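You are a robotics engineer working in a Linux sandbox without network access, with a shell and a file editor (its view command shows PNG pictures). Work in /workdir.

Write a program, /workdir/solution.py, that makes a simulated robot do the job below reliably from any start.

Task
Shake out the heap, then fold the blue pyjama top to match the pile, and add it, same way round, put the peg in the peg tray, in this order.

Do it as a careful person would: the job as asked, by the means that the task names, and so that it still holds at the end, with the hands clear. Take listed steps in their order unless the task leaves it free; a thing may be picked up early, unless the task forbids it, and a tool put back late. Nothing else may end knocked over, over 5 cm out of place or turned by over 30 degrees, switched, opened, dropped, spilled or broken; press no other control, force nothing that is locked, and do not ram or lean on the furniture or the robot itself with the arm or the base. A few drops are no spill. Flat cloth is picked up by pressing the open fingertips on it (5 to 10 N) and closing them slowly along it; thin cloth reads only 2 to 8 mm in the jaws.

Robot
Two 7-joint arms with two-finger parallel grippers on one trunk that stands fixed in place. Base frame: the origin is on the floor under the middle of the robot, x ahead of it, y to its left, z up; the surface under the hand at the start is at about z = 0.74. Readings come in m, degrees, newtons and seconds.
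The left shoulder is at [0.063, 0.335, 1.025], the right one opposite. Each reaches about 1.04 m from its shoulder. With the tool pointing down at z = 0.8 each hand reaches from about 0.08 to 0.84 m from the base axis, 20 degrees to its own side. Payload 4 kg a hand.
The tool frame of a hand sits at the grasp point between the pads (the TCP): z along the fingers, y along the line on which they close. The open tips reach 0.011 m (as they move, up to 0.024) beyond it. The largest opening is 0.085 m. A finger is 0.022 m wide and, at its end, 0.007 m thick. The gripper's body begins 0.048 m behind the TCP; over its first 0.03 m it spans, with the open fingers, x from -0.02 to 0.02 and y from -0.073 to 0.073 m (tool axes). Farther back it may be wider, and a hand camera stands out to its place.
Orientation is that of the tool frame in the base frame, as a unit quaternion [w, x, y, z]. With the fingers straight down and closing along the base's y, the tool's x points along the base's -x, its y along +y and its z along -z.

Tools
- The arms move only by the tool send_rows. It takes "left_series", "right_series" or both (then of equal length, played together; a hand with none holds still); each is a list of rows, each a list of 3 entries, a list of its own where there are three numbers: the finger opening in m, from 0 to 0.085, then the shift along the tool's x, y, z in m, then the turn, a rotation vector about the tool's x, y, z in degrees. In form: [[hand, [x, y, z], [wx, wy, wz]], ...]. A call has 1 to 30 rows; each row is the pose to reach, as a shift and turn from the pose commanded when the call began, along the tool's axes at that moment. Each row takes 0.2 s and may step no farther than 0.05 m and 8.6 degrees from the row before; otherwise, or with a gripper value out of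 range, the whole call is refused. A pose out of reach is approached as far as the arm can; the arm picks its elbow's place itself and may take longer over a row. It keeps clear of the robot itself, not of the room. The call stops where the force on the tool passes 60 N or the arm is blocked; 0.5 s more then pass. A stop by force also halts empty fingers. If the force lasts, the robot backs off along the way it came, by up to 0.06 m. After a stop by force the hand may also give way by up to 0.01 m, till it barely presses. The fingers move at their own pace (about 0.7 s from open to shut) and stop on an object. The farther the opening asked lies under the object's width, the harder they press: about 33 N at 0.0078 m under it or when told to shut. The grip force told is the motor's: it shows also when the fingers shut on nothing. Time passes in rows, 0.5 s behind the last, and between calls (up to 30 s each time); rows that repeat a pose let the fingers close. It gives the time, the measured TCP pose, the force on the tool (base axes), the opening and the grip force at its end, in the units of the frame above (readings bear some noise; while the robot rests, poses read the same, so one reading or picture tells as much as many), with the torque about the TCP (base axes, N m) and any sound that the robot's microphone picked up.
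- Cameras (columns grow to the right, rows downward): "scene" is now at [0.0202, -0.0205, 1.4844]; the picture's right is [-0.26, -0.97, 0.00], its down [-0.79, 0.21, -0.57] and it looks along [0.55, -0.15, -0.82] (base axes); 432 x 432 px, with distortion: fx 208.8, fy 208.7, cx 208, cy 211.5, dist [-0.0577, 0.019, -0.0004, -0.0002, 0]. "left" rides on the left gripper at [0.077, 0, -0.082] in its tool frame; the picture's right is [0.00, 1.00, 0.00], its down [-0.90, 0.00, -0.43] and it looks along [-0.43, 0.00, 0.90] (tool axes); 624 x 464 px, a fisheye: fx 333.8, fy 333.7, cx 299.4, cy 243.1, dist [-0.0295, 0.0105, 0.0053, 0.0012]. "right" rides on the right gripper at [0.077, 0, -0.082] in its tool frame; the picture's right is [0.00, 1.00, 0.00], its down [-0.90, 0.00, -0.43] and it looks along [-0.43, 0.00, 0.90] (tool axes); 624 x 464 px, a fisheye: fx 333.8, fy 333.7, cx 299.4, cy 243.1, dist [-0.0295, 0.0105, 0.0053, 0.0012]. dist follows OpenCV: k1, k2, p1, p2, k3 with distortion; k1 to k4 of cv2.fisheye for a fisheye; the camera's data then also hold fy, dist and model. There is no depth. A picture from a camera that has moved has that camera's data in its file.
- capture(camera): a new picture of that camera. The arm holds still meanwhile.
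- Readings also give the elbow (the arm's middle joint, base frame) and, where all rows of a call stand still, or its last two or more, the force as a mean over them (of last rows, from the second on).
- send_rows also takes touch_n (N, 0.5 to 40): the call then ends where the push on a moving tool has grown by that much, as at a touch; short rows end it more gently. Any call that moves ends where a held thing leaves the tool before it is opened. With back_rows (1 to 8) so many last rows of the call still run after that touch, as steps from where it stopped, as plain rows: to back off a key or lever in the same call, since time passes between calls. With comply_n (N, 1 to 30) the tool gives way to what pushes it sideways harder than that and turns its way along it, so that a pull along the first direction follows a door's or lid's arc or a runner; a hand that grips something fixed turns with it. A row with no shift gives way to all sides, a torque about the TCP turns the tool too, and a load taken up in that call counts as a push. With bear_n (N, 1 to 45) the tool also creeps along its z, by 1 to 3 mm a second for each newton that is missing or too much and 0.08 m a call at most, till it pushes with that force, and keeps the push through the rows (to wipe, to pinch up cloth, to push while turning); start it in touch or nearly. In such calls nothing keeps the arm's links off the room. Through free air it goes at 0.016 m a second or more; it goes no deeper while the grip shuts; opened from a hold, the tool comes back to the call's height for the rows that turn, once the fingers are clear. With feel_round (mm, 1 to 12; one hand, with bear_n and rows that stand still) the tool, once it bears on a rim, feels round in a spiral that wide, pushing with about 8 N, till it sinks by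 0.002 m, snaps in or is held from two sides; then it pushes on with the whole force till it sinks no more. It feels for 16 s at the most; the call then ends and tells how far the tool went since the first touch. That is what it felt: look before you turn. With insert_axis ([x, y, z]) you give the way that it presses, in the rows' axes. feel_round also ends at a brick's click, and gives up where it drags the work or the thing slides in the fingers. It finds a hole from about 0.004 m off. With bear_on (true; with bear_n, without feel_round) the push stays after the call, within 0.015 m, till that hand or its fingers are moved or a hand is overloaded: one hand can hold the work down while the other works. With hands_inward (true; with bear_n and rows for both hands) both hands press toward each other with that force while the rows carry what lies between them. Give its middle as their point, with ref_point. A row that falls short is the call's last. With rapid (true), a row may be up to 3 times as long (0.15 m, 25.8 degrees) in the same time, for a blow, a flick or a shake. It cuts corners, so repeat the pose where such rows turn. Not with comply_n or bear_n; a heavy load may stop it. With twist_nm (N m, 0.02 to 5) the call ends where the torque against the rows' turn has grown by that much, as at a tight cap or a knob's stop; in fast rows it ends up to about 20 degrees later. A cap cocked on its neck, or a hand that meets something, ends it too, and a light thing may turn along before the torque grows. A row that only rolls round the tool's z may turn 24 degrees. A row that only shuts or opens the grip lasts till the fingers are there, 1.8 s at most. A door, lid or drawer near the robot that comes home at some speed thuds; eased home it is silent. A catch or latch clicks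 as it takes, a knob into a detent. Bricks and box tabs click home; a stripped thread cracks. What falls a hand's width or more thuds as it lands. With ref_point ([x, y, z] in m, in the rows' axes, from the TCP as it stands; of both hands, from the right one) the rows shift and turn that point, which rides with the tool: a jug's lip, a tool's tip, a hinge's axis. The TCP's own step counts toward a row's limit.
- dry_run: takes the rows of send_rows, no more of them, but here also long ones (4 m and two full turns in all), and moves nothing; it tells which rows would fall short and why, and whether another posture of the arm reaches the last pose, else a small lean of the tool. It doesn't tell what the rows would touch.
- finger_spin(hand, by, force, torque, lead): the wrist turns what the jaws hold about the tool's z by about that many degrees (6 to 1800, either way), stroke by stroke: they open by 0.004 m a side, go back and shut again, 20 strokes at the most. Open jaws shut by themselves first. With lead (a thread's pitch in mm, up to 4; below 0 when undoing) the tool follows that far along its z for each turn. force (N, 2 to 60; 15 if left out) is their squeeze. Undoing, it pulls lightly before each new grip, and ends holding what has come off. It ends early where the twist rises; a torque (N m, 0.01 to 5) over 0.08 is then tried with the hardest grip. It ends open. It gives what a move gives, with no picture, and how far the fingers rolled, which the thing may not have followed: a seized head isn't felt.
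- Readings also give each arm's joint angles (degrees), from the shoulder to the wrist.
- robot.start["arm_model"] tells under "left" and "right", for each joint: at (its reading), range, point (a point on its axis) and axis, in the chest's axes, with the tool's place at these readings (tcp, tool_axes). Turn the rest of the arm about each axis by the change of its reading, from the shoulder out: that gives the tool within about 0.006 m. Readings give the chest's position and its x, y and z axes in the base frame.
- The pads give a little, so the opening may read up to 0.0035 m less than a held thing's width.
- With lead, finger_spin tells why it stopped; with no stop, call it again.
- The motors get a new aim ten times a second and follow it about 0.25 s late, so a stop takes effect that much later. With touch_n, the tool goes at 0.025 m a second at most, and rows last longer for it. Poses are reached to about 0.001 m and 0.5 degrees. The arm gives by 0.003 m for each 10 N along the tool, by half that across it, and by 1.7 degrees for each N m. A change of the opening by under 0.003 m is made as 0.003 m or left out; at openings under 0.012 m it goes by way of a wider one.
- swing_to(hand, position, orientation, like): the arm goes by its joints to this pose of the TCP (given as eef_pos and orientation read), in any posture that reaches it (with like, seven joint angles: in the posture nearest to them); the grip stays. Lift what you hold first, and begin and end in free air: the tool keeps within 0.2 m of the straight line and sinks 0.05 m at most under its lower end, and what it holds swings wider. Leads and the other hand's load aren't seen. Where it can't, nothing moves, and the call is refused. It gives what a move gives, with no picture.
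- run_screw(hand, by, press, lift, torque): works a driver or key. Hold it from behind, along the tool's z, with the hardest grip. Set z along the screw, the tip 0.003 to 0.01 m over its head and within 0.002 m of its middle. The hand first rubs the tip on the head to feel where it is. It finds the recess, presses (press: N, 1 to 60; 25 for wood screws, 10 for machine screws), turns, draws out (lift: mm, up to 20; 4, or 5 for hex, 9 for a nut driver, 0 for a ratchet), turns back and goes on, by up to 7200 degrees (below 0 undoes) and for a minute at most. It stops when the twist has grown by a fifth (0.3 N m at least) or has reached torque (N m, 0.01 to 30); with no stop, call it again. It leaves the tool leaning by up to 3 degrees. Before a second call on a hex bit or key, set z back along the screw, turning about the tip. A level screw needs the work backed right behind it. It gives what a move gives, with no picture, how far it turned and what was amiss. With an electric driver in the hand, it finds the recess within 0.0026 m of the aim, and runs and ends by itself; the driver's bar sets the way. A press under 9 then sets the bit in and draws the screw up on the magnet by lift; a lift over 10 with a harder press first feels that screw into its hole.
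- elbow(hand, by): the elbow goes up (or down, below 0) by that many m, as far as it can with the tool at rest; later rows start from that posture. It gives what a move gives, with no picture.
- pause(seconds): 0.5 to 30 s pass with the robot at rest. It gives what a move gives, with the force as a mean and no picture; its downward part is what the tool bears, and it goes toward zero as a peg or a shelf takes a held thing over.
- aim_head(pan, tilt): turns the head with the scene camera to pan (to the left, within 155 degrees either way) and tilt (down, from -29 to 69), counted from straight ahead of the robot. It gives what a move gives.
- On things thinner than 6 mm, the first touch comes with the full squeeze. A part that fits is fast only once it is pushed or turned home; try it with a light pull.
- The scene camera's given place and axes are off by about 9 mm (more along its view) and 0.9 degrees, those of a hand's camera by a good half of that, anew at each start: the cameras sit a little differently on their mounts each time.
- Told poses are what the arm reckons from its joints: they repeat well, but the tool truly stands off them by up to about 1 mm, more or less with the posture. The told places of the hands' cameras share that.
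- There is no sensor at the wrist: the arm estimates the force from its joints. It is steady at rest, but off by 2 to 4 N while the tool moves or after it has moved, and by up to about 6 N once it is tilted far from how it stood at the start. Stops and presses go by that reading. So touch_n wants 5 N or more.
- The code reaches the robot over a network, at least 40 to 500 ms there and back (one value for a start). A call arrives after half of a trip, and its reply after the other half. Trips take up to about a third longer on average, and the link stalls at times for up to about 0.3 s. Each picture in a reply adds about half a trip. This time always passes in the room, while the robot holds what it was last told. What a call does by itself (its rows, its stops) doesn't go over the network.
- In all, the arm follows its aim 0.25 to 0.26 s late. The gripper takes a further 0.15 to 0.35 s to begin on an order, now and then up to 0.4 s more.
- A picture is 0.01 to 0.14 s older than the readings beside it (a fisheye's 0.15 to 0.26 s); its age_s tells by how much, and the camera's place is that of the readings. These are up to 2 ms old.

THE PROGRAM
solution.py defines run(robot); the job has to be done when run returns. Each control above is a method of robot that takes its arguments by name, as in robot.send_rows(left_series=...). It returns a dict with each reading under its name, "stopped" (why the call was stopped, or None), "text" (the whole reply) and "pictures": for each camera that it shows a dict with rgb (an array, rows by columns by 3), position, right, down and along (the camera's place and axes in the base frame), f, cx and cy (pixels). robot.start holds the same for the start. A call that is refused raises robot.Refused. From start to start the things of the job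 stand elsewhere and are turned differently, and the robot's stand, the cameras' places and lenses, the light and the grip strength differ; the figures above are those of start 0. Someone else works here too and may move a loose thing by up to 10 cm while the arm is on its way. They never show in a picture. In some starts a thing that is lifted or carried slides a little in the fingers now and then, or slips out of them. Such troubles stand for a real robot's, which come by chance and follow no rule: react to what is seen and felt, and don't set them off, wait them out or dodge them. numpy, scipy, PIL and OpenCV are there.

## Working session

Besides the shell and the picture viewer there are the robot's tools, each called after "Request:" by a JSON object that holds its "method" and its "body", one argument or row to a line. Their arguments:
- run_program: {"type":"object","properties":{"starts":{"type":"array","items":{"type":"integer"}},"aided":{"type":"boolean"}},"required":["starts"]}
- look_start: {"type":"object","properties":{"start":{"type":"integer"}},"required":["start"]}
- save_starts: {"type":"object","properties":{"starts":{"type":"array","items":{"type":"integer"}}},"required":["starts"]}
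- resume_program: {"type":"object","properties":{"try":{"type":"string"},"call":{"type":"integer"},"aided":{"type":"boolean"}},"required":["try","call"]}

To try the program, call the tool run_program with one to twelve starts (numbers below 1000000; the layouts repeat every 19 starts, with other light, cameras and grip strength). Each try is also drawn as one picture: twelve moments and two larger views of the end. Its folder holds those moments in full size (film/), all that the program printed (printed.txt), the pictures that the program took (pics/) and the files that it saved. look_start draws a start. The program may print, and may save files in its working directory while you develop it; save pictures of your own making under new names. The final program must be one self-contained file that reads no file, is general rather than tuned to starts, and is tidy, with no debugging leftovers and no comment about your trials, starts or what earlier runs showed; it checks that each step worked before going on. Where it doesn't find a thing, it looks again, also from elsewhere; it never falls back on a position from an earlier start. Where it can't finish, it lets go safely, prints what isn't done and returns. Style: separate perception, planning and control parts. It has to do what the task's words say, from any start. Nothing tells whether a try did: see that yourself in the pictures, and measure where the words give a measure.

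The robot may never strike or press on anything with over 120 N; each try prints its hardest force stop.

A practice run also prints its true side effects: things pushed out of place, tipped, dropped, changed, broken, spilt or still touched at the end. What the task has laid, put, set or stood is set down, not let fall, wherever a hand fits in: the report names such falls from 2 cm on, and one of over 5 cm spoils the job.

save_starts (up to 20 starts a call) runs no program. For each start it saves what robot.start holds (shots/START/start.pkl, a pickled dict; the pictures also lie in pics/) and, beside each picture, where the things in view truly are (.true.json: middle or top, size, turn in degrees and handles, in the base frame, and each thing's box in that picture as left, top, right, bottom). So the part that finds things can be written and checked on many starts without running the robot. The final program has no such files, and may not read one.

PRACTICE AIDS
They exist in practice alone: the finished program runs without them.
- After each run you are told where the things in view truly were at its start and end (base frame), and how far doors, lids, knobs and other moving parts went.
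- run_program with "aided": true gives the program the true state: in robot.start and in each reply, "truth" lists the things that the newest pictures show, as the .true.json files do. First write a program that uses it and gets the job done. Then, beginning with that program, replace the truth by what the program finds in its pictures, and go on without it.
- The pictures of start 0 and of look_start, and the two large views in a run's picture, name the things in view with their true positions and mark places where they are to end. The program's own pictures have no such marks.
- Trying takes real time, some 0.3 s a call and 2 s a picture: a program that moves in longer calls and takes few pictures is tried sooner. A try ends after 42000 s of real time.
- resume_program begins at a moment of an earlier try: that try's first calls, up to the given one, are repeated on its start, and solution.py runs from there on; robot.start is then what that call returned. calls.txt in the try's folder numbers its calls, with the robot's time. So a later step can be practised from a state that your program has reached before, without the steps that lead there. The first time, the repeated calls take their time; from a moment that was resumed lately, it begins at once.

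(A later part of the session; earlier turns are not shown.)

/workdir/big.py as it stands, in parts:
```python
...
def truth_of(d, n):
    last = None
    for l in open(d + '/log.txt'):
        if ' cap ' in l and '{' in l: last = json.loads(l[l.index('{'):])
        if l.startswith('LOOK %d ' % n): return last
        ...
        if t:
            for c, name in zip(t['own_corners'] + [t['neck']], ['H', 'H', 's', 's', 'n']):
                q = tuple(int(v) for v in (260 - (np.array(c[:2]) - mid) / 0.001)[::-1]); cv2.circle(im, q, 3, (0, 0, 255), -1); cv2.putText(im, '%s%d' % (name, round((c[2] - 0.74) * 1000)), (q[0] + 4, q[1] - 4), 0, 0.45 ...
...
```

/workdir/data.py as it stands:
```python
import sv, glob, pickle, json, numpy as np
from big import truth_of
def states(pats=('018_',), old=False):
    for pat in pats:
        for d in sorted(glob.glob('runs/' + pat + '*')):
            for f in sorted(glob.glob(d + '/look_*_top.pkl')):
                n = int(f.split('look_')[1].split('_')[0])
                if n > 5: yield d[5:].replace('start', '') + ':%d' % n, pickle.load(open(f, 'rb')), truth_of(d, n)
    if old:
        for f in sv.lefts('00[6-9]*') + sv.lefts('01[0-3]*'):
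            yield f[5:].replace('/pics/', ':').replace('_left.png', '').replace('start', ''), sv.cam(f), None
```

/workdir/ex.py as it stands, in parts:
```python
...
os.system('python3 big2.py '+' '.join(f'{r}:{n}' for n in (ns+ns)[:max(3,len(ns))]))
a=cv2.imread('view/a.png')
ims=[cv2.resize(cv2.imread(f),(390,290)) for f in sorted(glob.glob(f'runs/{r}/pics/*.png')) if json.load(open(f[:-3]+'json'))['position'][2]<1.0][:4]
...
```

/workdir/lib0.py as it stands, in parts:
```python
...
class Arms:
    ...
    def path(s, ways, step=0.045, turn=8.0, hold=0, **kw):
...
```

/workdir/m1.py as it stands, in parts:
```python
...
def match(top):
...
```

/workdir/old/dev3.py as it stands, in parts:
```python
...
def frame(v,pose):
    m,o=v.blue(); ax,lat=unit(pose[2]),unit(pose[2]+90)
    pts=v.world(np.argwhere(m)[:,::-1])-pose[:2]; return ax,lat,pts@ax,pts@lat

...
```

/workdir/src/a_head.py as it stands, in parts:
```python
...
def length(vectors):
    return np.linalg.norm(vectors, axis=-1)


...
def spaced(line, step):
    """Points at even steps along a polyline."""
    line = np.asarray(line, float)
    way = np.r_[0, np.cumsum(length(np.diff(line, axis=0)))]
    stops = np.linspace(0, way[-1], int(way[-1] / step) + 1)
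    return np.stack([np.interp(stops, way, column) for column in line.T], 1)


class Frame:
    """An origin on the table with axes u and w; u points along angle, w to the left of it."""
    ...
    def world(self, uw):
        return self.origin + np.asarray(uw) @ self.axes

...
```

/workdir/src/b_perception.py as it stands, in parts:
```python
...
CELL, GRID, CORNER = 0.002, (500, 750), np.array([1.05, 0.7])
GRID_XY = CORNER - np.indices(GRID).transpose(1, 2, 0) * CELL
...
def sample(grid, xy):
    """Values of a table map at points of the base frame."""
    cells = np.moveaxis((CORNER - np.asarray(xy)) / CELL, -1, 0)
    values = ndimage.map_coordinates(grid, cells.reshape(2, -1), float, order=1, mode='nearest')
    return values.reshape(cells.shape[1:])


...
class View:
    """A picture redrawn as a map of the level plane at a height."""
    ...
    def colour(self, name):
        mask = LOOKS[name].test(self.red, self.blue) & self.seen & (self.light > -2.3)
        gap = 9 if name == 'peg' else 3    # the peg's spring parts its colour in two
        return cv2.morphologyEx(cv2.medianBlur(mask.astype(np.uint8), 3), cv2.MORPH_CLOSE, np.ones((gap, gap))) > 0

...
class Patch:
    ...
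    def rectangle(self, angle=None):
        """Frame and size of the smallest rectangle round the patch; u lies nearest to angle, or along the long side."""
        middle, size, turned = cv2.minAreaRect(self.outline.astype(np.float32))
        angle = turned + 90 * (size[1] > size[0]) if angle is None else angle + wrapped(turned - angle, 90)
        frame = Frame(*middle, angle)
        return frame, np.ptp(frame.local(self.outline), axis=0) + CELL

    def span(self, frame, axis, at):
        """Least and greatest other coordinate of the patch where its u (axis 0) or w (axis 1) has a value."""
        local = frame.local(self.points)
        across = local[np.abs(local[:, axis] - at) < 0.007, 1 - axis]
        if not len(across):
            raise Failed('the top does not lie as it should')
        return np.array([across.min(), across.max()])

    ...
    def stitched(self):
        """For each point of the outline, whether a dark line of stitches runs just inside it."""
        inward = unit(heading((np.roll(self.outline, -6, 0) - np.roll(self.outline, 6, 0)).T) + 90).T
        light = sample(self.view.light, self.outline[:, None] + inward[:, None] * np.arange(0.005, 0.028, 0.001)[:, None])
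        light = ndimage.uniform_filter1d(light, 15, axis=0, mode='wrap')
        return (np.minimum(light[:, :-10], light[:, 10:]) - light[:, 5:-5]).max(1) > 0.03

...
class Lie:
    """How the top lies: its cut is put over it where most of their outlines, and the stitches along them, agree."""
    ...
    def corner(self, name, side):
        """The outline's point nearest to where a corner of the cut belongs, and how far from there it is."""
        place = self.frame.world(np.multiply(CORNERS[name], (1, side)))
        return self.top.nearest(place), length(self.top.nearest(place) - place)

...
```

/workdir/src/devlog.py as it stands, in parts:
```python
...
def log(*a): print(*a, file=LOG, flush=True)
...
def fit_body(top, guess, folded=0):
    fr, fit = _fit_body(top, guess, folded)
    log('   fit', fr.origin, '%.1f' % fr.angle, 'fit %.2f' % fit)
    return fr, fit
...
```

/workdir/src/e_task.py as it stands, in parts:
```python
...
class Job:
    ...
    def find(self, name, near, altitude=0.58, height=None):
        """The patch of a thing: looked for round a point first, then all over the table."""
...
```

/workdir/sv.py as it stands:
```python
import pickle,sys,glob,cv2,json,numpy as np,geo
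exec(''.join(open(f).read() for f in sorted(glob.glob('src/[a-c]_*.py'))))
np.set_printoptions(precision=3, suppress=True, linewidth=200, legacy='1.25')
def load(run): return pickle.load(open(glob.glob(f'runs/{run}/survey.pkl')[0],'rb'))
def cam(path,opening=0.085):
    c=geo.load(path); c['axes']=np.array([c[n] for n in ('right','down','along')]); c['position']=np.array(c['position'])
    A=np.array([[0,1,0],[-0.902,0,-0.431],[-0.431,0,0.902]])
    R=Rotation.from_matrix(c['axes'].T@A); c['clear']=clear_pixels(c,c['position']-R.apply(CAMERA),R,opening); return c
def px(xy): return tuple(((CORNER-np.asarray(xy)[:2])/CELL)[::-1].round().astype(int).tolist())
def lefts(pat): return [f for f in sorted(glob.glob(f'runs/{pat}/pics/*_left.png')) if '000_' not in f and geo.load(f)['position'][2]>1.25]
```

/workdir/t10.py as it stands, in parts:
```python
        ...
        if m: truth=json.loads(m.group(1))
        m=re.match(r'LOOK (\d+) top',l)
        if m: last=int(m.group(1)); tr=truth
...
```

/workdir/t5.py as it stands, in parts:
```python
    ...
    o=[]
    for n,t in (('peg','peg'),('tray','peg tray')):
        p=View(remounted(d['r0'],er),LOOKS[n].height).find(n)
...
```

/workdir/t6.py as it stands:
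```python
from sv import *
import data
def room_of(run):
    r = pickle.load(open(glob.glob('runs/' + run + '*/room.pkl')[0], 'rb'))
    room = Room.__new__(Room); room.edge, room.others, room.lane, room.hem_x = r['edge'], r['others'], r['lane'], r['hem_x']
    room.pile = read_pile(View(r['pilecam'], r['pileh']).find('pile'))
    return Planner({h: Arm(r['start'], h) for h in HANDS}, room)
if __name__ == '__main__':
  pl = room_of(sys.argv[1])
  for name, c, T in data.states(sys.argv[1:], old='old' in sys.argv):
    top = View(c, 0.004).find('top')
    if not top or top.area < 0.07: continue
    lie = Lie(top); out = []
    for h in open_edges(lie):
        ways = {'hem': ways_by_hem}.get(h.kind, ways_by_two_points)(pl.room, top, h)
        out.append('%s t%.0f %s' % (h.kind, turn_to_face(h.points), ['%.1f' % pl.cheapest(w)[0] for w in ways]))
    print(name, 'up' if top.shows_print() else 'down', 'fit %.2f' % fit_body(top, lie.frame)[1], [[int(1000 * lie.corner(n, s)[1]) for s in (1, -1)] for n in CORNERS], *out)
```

```bash
cd /workdir && cat > t12.py <<'EOF'
"""rooms: true tub and board against the mapped outlines"""
from sv import *
import t6,os,re
def truth(layout):
    T={}
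    for f in glob.glob(f'shots/{layout}/pics/*.true.json'):
        j=json.load(open(f))
        for v in j.values():
            if isinstance(v,list):
                for t in v:
                    if 'centre' in t: T[t['name']]=t
    return T
def box(t):
    f=Frame(*t['centre'][:2],t['yaw']); s=np.array(t['size'][:2])/2
    return f.world(s*[(1,1),(1,-1),(-1,-1),(-1,1),(1,1)])
RUNS={}
for d in sorted(glob.glob('runs/*/room.pkl')):
    run=d.split('/')[1]
    if int(run[:3])>=19: RUNS[int(run.split('start')[1])%19]=run
if __name__=='__main__':
  ims=[]
  for L in range(19):
    T=truth(L); im=np.full((*GRID,3),255,np.uint8)
    msg=''
    if L in RUNS:
        room=t6.room_of(RUNS[L]).room; im[room.others<0.001]=(0,0,0)
        if 'washing tub' in T:
            b=spaced(box(T['washing tub']),0.01); b=b[b[:,1]<T['washing tub']['centre'][1]-0.08]
            o=GRID_XY[(room.others<0.001)]; o=o[(abs(o[:,0]-T['washing tub']['centre'][0])<0.01)&(o[:,1]>0.15)]
            msg='rim true %.3f mapped %.3f'%(b[abs(b[:,0]-T['washing tub']['centre'][0]).argmin(),1],o[:,1].min())
        cv2.line(im,px((room.edge,0.7)),px((room.edge,-0.7)),(0,150,0),1)
    for n in ('washing tub','linen board','peg tray'):
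        if n in T: cv2.polylines(im,[np.array([px(p) for p in box(T[n])])],False,(0,0,255),2)
    print(L,RUNS.get(L),T.get('washing tub',{}).get('centre'),T.get('washing tub',{}).get('size'),T.get('washing tub',{}).get('yaw'),T['linen board']['centre'],msg)
    cv2.putText(im,str(L),(30,130),0,1.5,(255,0,0),3); ims.append(cv2.resize(im[80:460],None,fx=0.5,fy=0.5,interpolation=cv2.INTER_AREA))
  ims.append(ims[0]*0)
  cv2.imwrite('view/a.png',np.vstack([np.hstack(ims[i:i+4]) for i in range(0,20,4)]))
EOF
python3 t12.py
```

```text
0 027_start38 None None None [0.37, -0.321, 0.744] 
1 019_start1 None None None [0.359, -0.289, 0.744] 
2 027_start40 None None None [0.412, -0.205, 0.744] 
3 027_start41 None None None [0.414, -0.242, 0.744] 
4 025_start42 None None None [0.367, -0.336, 0.744] 
5 025_start24 None None None [0.457, -0.165, 0.744] 
6 027_start44 None None None [0.453, -0.287, 0.744] 
7 027_start45 None None None [0.422, -0.27, 0.744] 
8 027_start46 None None None [0.483, -0.243, 0.744] 
9 027_start47 None None None [0.371, -0.246, 0.744] 
10 027_start48 None None None [0.477, -0.232, 0.744] 
11 025_start30 None None None [0.46, -0.157, 0.744] 
12 027_start50 None None None [0.389, -0.206, 0.744] 
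13 027_start51 None None None [0.415, -0.276, 0.744] 
14 None None None None [0.378, -0.233, 0.744] 
15 025_start34 None None None [0.532, -0.296, 0.744] 
16 None None None None [0.353, -0.346, 0.744] 
17 None None None None [0.475, -0.179, 0.744] 
18 None None None None [0.408, -0.224, 0.744] 
```

View /workdir/view/a.png

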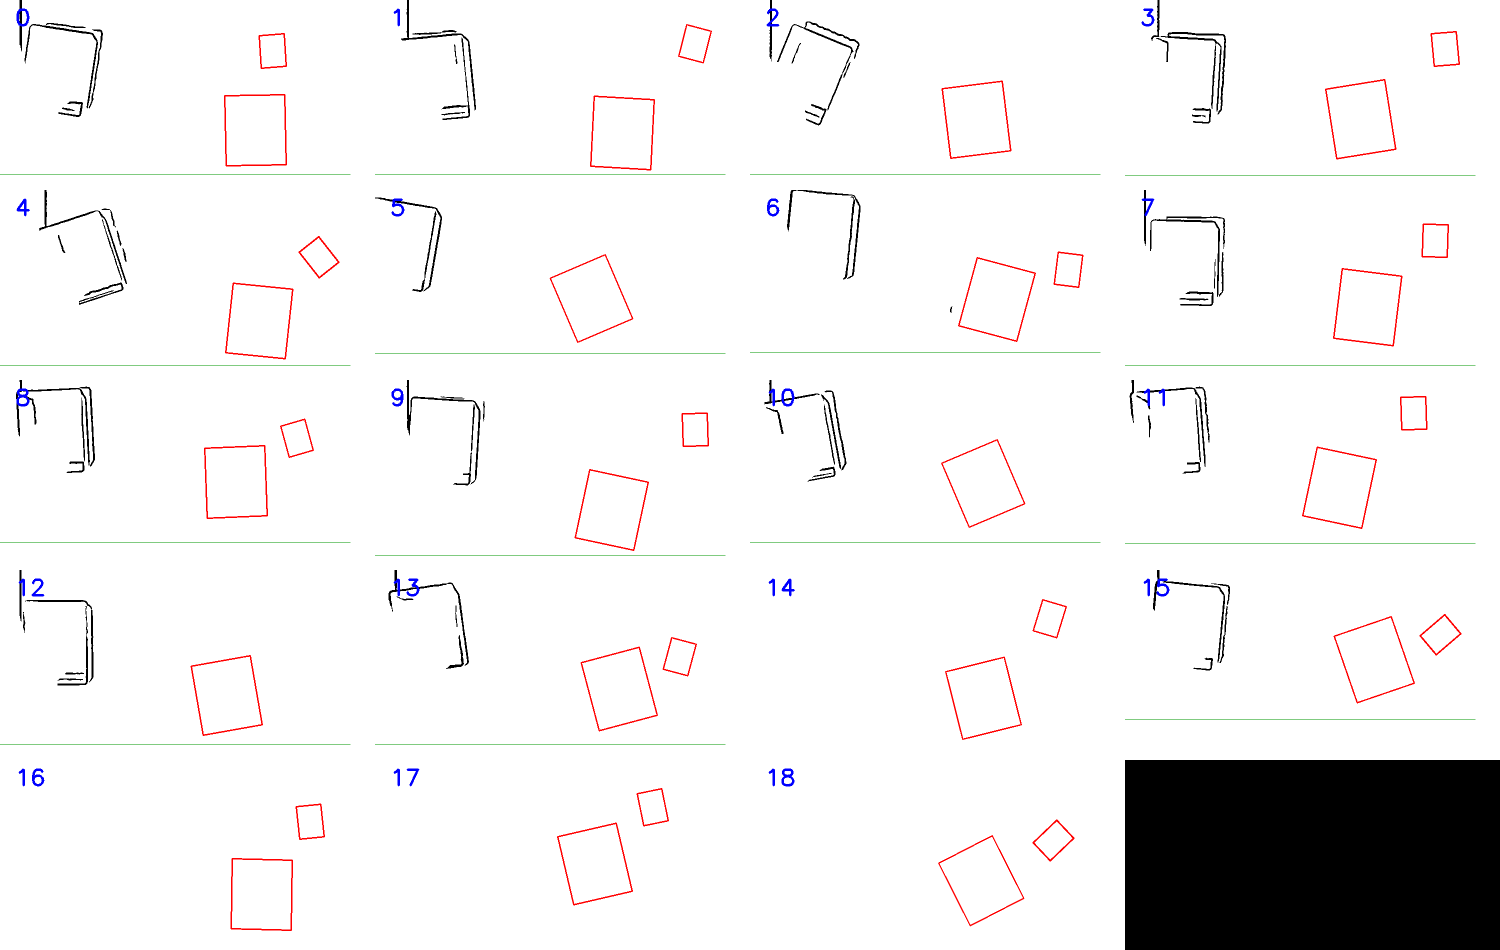

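```bash
cd /workdir && cat > t13.py <<'EOF'
"""fold statistics: flat state, strip widths, final widths"""
from sv import *
import t6,re,os
from big import truth_of
for a in sys.argv[1:]:
  for d in sorted(glob.glob('runs/'+a+'*')):
    run=os.path.basename(d); ev=[]; last=None; best=0
    for l in open(d+'/log.txt'):
        m=re.match(r'LOOK (\d+) top',l)
        if m:
            last=int(m.group(1))
            if ev and ev[-1][0]: ev[-1].append(last)
        if l.startswith('=== fold'): ev.append([True,last])
        if l.startswith('FAILED') and 'swing' not in l and ev: ev[-1][0]=False
    pile=t6.room_of(run if os.path.exists(d+'/room.pkl') else '019_start1').room.pile
    get=lambda n,h=0.004: View(pickle.load(open(f'{d}/look_{n:02d}_top.pkl','rb')),h).find('top')
    for _,*ns in ev:
        top=get(ns[0]); body,fit=fit_body(top,Lie(top).frame); t=truth_of(d,ns[0])
        s=f'{run}:{ns[0]} open {t and t["lies_open"]} area {top.area:.3f} slv %s'%np.round(1000*top.span(body,0,0.32)).astype(int)
        if len(ns)>2:
            body=fit_body(get(ns[1]),body,1)[0]; st=get(ns[2])
            s+=' strip '+' '.join(str(np.round(1000*st.span(body,0,u)).astype(int)) for u in (0.04,0.22,0.36))
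        if len(ns)>4:
            p=get(ns[4],pile.height+0.008); f,size=p.rectangle(pile.frame.angle)
            s+=' pile '+' '.join(str(np.round(1000*p.span(pile.frame,0,u)).astype(int)) for u in (-0.07,0,0.07))+' L%.3f'%size[0]
        print(s)
EOF
python3 t13.py 019_start1 025 026 027; sed -n '/LOOK 10/,/LOOK 13/p' runs/027_start47/log.txt | grep -E "plan|===|LOOK" | cut -c1-100
```

```text
019_start1:11 open 0.89 area 0.134 slv [-187  184] strip [-106   78] [-103   80] [-94  78] pile [-89  96] [-95  99] [-96  96] L0.220
025_start24:14 open 0.95 area 0.142 slv [-249  246] strip [-90  88] [-79  94] [-72  90] pile [-85  97] [-99 103] [-71 109] L0.232
025_start30:12 open 0.92 area 0.139 slv [-194  210]
025_start30:13 open 0.93 area 0.141 slv [-195  214] strip [-78  92] [-75  92] [-72  93] pile [-95  84] [-119   93] [-84  90] L0.231
025_start34:11 open 0.88 area 0.132 slv [-190  183] strip [-97  84] [-95  87] [-89  83] pile [-87  92] [-90  95] [-89  91] L0.230
025_start42:12 open 0.92 area 0.139 slv [-218  241]
025_start42:13 open 0.93 area 0.140 slv [-220  230] strip [-85  87] [-100   86] [-99  79] pile [-84 115] [-108  124] [-81 119] L0.226
026_start1:1 open 0.93 area 0.137 slv [-217  225] strip [-85  71] [-89  82] [-93  85] pile [-93  87] [-99  89] [-104   94] L0.224
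027_start38:10 open 0.86 area 0.127 slv [-184  176] strip [-93  70] [-92  83] [-88  90] pile [-86  91] [-93  92] [-93  88] L0.222
027_start41:9 open 0.91 area 0.135 slv [-203  231] strip [-69  69] [-84  84] [-90  86] pile [-84  90] [-85  94] [-96  90] L0.230
027_start44:13 open 0.93 area 0.139 slv [-168  247]
027_start44:17 open 0.93 area 0.139 slv [-212  232] strip [-73  84] [-95  91] [-99  88] pile [-98 101] [-104  105] [-107  109] L0.234
027_start44:30 open 0.89 area 0.134 slv [-180  186] strip [-67  72] [-88  85] [-97  88] pile [-82  93] [-96  93] [-98  85] L0.221
027_start45:10 open 0.91 area 0.136 slv [-239  215] strip [-81  68] [-89  89] [-90 103] pile [-97  88] [-103   91] [-110   89] L0.236
027_start46:9 open 0.89 area 0.135 slv [-195  174] strip [-66  75] [-88  89] [-98  85] pile [-92  87] [-98  93] [-103   90] L0.230
027_start48:10 open 0.91 area 0.137 slv [-184  204] strip [-87  71] [-80  82] [-87  86] pile [-88  83] [-92  98] [-98  93] L0.227
027_start50:10 open 0.88 area 0.130 slv [-198  208] strip [-76  66] [-96  80] [-106   78] pile [-101   82] [-104   87] [-112   94] L0.233
027_start50:23 open 0.92 area 0.136 slv [-198  240]
027_start51:11 open 0.88 area 0.131 slv [-188  190] strip [-83  78] [-74  79] [-74  76] pile [-81  75] [-83  80] [-88  79] L0.220
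LOOK 10 top mid [0.348 0.212] area 0.0694 whole True rect [0.439 0.258] 83.6 print True
   plan ['left'] cost 0.00
   plan ['right'] cost 0.00
=== tip (after call 107, t=325)
LOOK 11 top mid [0.463 0.17 ] area 0.0447 whole True rect [0.411 0.143] 11.8 print False
   plan ['left'] cost 0.01
   plan ['right'] cost 0.00
=== tip (after call 120, t=362)
LOOK 12 top mid [0.476 0.162] area 0.0431 whole True rect [0.432 0.147] 11.5 print False
   plan ['left'] cost 0.00
   plan ['right'] cost 0.00
=== tip (after call 133, t=406)
LOOK 13 top mid [0.474 0.155] area 0.0491 whole True rect [0.46  0.154] 8.2 print False
```

```bash
cd /workdir && cat > t14.py <<'EOF'
"""hem_open cases: stitched share against the truth"""
from sv import *
import re,os
from big import truth_of
for a in sys.argv[1:]:
  for f in sorted(glob.glob('runs/'+a+'*/look_*_top.pkl')):
    d=os.path.dirname(f); n=int(f.split('look_')[1].split('_')[0])
    top=View(pickle.load(open(f,'rb')),0.004).find('top')
    if top.area<0.07: continue
    lie=Lie(top); hems,g=zip(*(lie.corner('hem',s) for s in (1,-1)))
    if not (max(g)<0.052 and length(hems[0]-hems[1])>0.245 and np.abs(sample(top.distance, spaced(hems, 0.01))).max()<0.025): continue
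    t=truth_of(d,n); H=np.array(t['own_corners'])[:2,:2]; err=max(length(H-p).min() for p in hems)
    st=top.stitched(); share=np.mean([st[length(top.outline-p).argmin()] for p in spaced(hems,0.01)])
    print(os.path.basename(d)[:3]+'_'+d.split('start')[1],n,'err %.0f'%(err*1000),'st %.2f'%share,'a %.3f'%top.area,end=' | ')
EOF
python3 t14.py 019 025 026 027; python3 - <<'EOF'
import cv2,numpy as np,pickle
from sv import *
ims=[]
for n in (21,34):
    c=pickle.load(open(f'runs/027_start44/look_{n}_pile.pkl','rb')); v=View(c,0.045); p=v.find('pile')
    im=v.rgb[...,::-1].copy(); a=im.copy(); a[v.colour('pile')]=(0,0,255)
    ims+= [cv2.resize(x[200:400,400:600],None,fx=2,fy=2) for x in (im,a)]
cv2.imwrite('view/a.png',np.hstack(ims))
EOF
```

```text
019_1 8 err 6 st 0.77 a 0.114 | 019_1 9 err 12 st 0.59 a 0.135 | 019_1 10 err 5 st 0.97 a 0.139 | 019_1 11 err 6 st 0.40 a 0.134 | 019_4 8 err 18 st 0.82 a 0.117 | 019_4 13 err 175 st 0.32 a 0.078 | 019_5 9 err 43 st 0.65 a 0.128 | 019_5 10 err 9 st 0.97 a 0.117 | 019_5 11 err 7 st 1.00 a 0.116 | 019_5 12 err 7 st 0.97 a 0.118 | 019_5 13 err 6 st 1.00 a 0.117 | 025_24 7 err 10 st 1.00 a 0.099 | 025_24 8 err 7 st 0.90 a 0.092 | 025_24 9 err 4 st 0.00 a 0.135 | 025_24 10 err 9 st 0.80 a 0.135 | 025_24 11 err 4 st 0.94 a 0.140 | 025_24 12 err 36 st 0.84 a 0.125 | 025_24 13 err 36 st 0.28 a 0.134 | 025_24 14 err 5 st 0.90 a 0.142 | 025_30 7 err 11 st 1.00 a 0.097 | 025_30 11 err 11 st 0.83 a 0.119 | 025_30 12 err 11 st 0.63 a 0.139 | 025_30 13 err 8 st 0.87 a 0.141 | 025_34 8 err 5 st 0.67 a 0.119 | 025_34 9 err 6 st 0.79 a 0.136 | 025_34 10 err 6 st 0.87 a 0.117 | 025_34 11 err 20 st 0.07 a 0.132 | 025_42 9 err 9 st 0.87 a 0.094 | 025_42 10 err 8 st 0.80 a 0.133 | 025_42 12 err 5 st 0.97 a 0.139 | 025_42 13 err 3 st 0.97 a 0.140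 | 026_1 1 err 6 st 0.90 a 0.137 | 026_1 13 err 22 st 0.57 a 0.119 | 026_1 14 err 7 st 0.90 a 0.132 | 026_1 15 err 6 st 0.66 a 0.135 | 026_1 16 err 50 st 0.52 a 0.114 | 026_1 18 err 12 st 0.86 a 0.115 | 027_38 8 err 4 st 0.87 a 0.117 | 027_38 9 err 26 st 0.93 a 0.120 | 027_38 10 err 31 st 0.68 a 0.127 | 027_40 8 err 25 st 0.61 a 0.125 | 027_40 11 err 24 st 0.81 a 0.118 | 027_40 16 err 10 st 0.86 a 0.115 | 027_40 17 err 11 st 0.79 a 0.118 | 027_41 7 err 6 st 1.00 a 0.106 | 027_41 9 err 24 st 0.80 a 0.135 | 027_44 10 err 6 st 1.00 a 0.102 | 027_44 11 err 6 st 0.03 a 0.134 | 027_44 13 err 3 st 0.81 a 0.139 | 027_44 17 err 4 st 1.00 a 0.139 | 027_44 27 err 7 st 0.63 a 0.123 | 027_44 29 err 5 st 0.79 a 0.111 | 027_44 30 err 6 st 0.90 a 0.134 | 027_45 8 err 6 st 0.83 a 0.121 | 027_45 10 err 14 st 0.77 a 0.136 | 027_46 7 err 9 st 0.87 a 0.096 | 027_46 8 err 30 st 0.72 a 0.130 | 027_46 9 err 19 st 0.59 a 0.135 | 027_47 7 err 9 st 0.97 a 0.105 | 027_47 14 err 44 st 0.78 a 0.085 | 027_48 9 err 11 st 0.66 a 0.122 | 027_48 10 err 13 st 0.03 a 0.137 | 027_50 8 err 12 st 0.83 a 0.121 | 027_50 10 err 19 st 0.57 a 0.130 | 027_50 19 err 313 st 0.43 a 0.086 | 027_50 21 err 24 st 0.67 a 0.124 | 027_50 23 err 3 st 0.81 a 0.136 | 027_51 8 err 15 st 0.04 a 0.123 | 027_51 10 err 4 st 0.97 a 0.120 | 027_51 11 err 26 st 0.00 a 0.131 | 
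```

View /workdir/view/a.png

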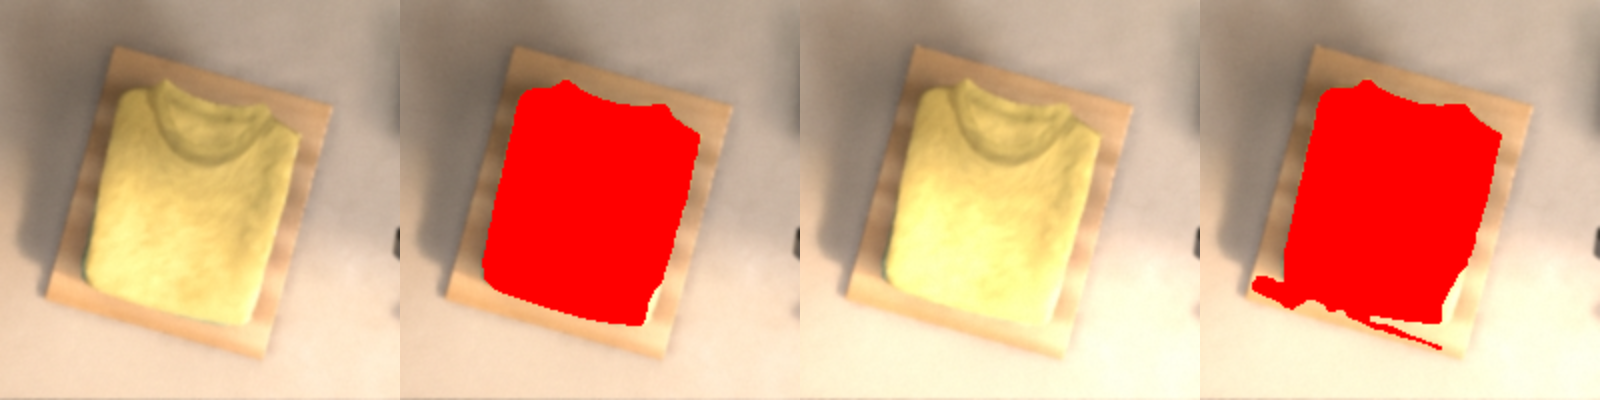

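```bash
cd /workdir && ls && wc -l src/*.py && cat build.sh && cat src/a_head.py
```

```text
__pycache__
big.py
big2.py
build.sh
data.py
ed.py
ev.sh
ev2.sh
ex.py
flat.py
geo.py
kin.py
lg.sh
lib0.py
looks.py
m1.py
m1.txt
m2.txt
mkexp.py
mock.py
mock2.py
old
pics
runs
sheet.py
shots
solution.py
src
start0
sv.py
t1.py
t10.py
t11.py
t12.py
t13.py
t14.py
t2.py
t3.py
t4.py
t5.py
t6.py
t7.py
t8.py
t9.py
view
zoom.py
   86 src/a_head.py
  306 src/b_perception.py
  384 src/c_planning.py
  203 src/d_control.py
  101 src/devlog.py
    5 src/devtail.py
  241 src/e_task.py
   30 src/exp1.py
   31 src/exp2.py
    8 src/exp3.py
   13 src/exproom.py
   11 src/run_survey.py
 1419 total
#!/bin/bash
# build.sh [final | dev [runfile]]
cd /workdir
if [ "$1" = final ]; then cat src/[a-f]_*.py > solution.py
else cat src/[a-f]_*.py src/devlog.py $2 src/devtail.py > solution.py; fi
python3 -m py_compile solution.py && wc -l solution.py
"""Shake out the blue pyjama top, fold it, add it to the pile, then put the peg in its tray.

The top is lifted, shaken and dragged out on the table until its hem shows. Held by the hem it is
laid flat on its front, collar toward the robot. Both sides are folded in and the hem is folded up
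to the collar. Carrying the packet by its fold turns it over, so it reaches the pile front up.

Lengths are in m, angles in degrees; a height is counted from the table top.
"""
from collections import namedtuple
from contextlib import suppress
from itertools import product

import cv2
import numpy as np
from scipy import ndimage, optimize
from scipy.spatial import cKDTree
from scipy.spatial.transform import Rotation

HANDS = ('left', 'right')
SIDE = {'left': 1, 'right': -1}
TABLE_Z = 0.74
UP = np.array([0.0, 0.0, 1.0])
OPEN = 0.085
TIP = 0.024                                # the nearly shut fingertips reach this far beyond the TCP
EDGE_PINCH = 0.028, 0.009                  # jaw opening, and distance inside the cloth's edge, to take just that edge
DEEP_PINCH = 0.034, 0.018                  # the same, to take all the layers of a folded edge
TAPER = 0.013                              # each side is folded in farther by this at the hem, which is to be hidden
CAMERA = np.array([0.077, 0.0, -0.082])    # a hand camera's place in the tool frame

# The cut of half a pyjama top lying flat: u runs from the hem to the collar, w across.
CORNERS = {'hem': (0.0, 0.155), 'cuff': (0.325, 0.24), 'shoulder': (0.395, 0.138)}
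CUT = {'hem': [(0.0, 0.0), CORNERS['hem']],
       'side': [CORNERS['hem'], (0.1, 0.159), (0.26, 0.161)],
       'armpit': [(0.265, 0.161), (0.25, 0.19)],
       'cuff': [(0.25, 0.19), CORNERS['cuff']],
       'sleeve': [CORNERS['cuff'], CORNERS['shoulder']],
       'shoulder': [CORNERS['shoulder'], (0.443, 0.055)],
       'collar': [(0.443, 0.055), (0.432, 0.028), (0.43, 0.0)]}


class Failed(Exception):
    """A step did not work; the text says what went wrong."""


def unit(degrees):
    return np.array([np.cos(np.radians(degrees)), np.sin(np.radians(degrees))])


def heading(vector):
    return np.degrees(np.arctan2(vector[1], vector[0]))


def wrapped(degrees, period=360):
    return (degrees + period / 2) % period - period / 2


def length(vectors):
    return np.linalg.norm(vectors, axis=-1)


def above(xy, height):
    return np.r_[xy, TABLE_Z + height]


def spaced(line, step):
    """Points at even steps along a polyline."""
    line = np.asarray(line, float)
    way = np.r_[0, np.cumsum(length(np.diff(line, axis=0)))]
    stops = np.linspace(0, way[-1], int(way[-1] / step) + 1)
    return np.stack([np.interp(stops, way, column) for column in line.T], 1)


class Frame:
    """An origin on the table with axes u and w; u points along angle, w to the left of it."""

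    def __init__(self, x, y, angle):
        self.origin, self.angle = np.array([x, y]), angle
        self.axes = np.array([unit(angle), unit(angle + 90)])

    def world(self, uw):
        return self.origin + np.asarray(uw) @ self.axes

    def local(self, xy):
        return (np.asarray(xy) - self.origin) @ self.axes.T
```

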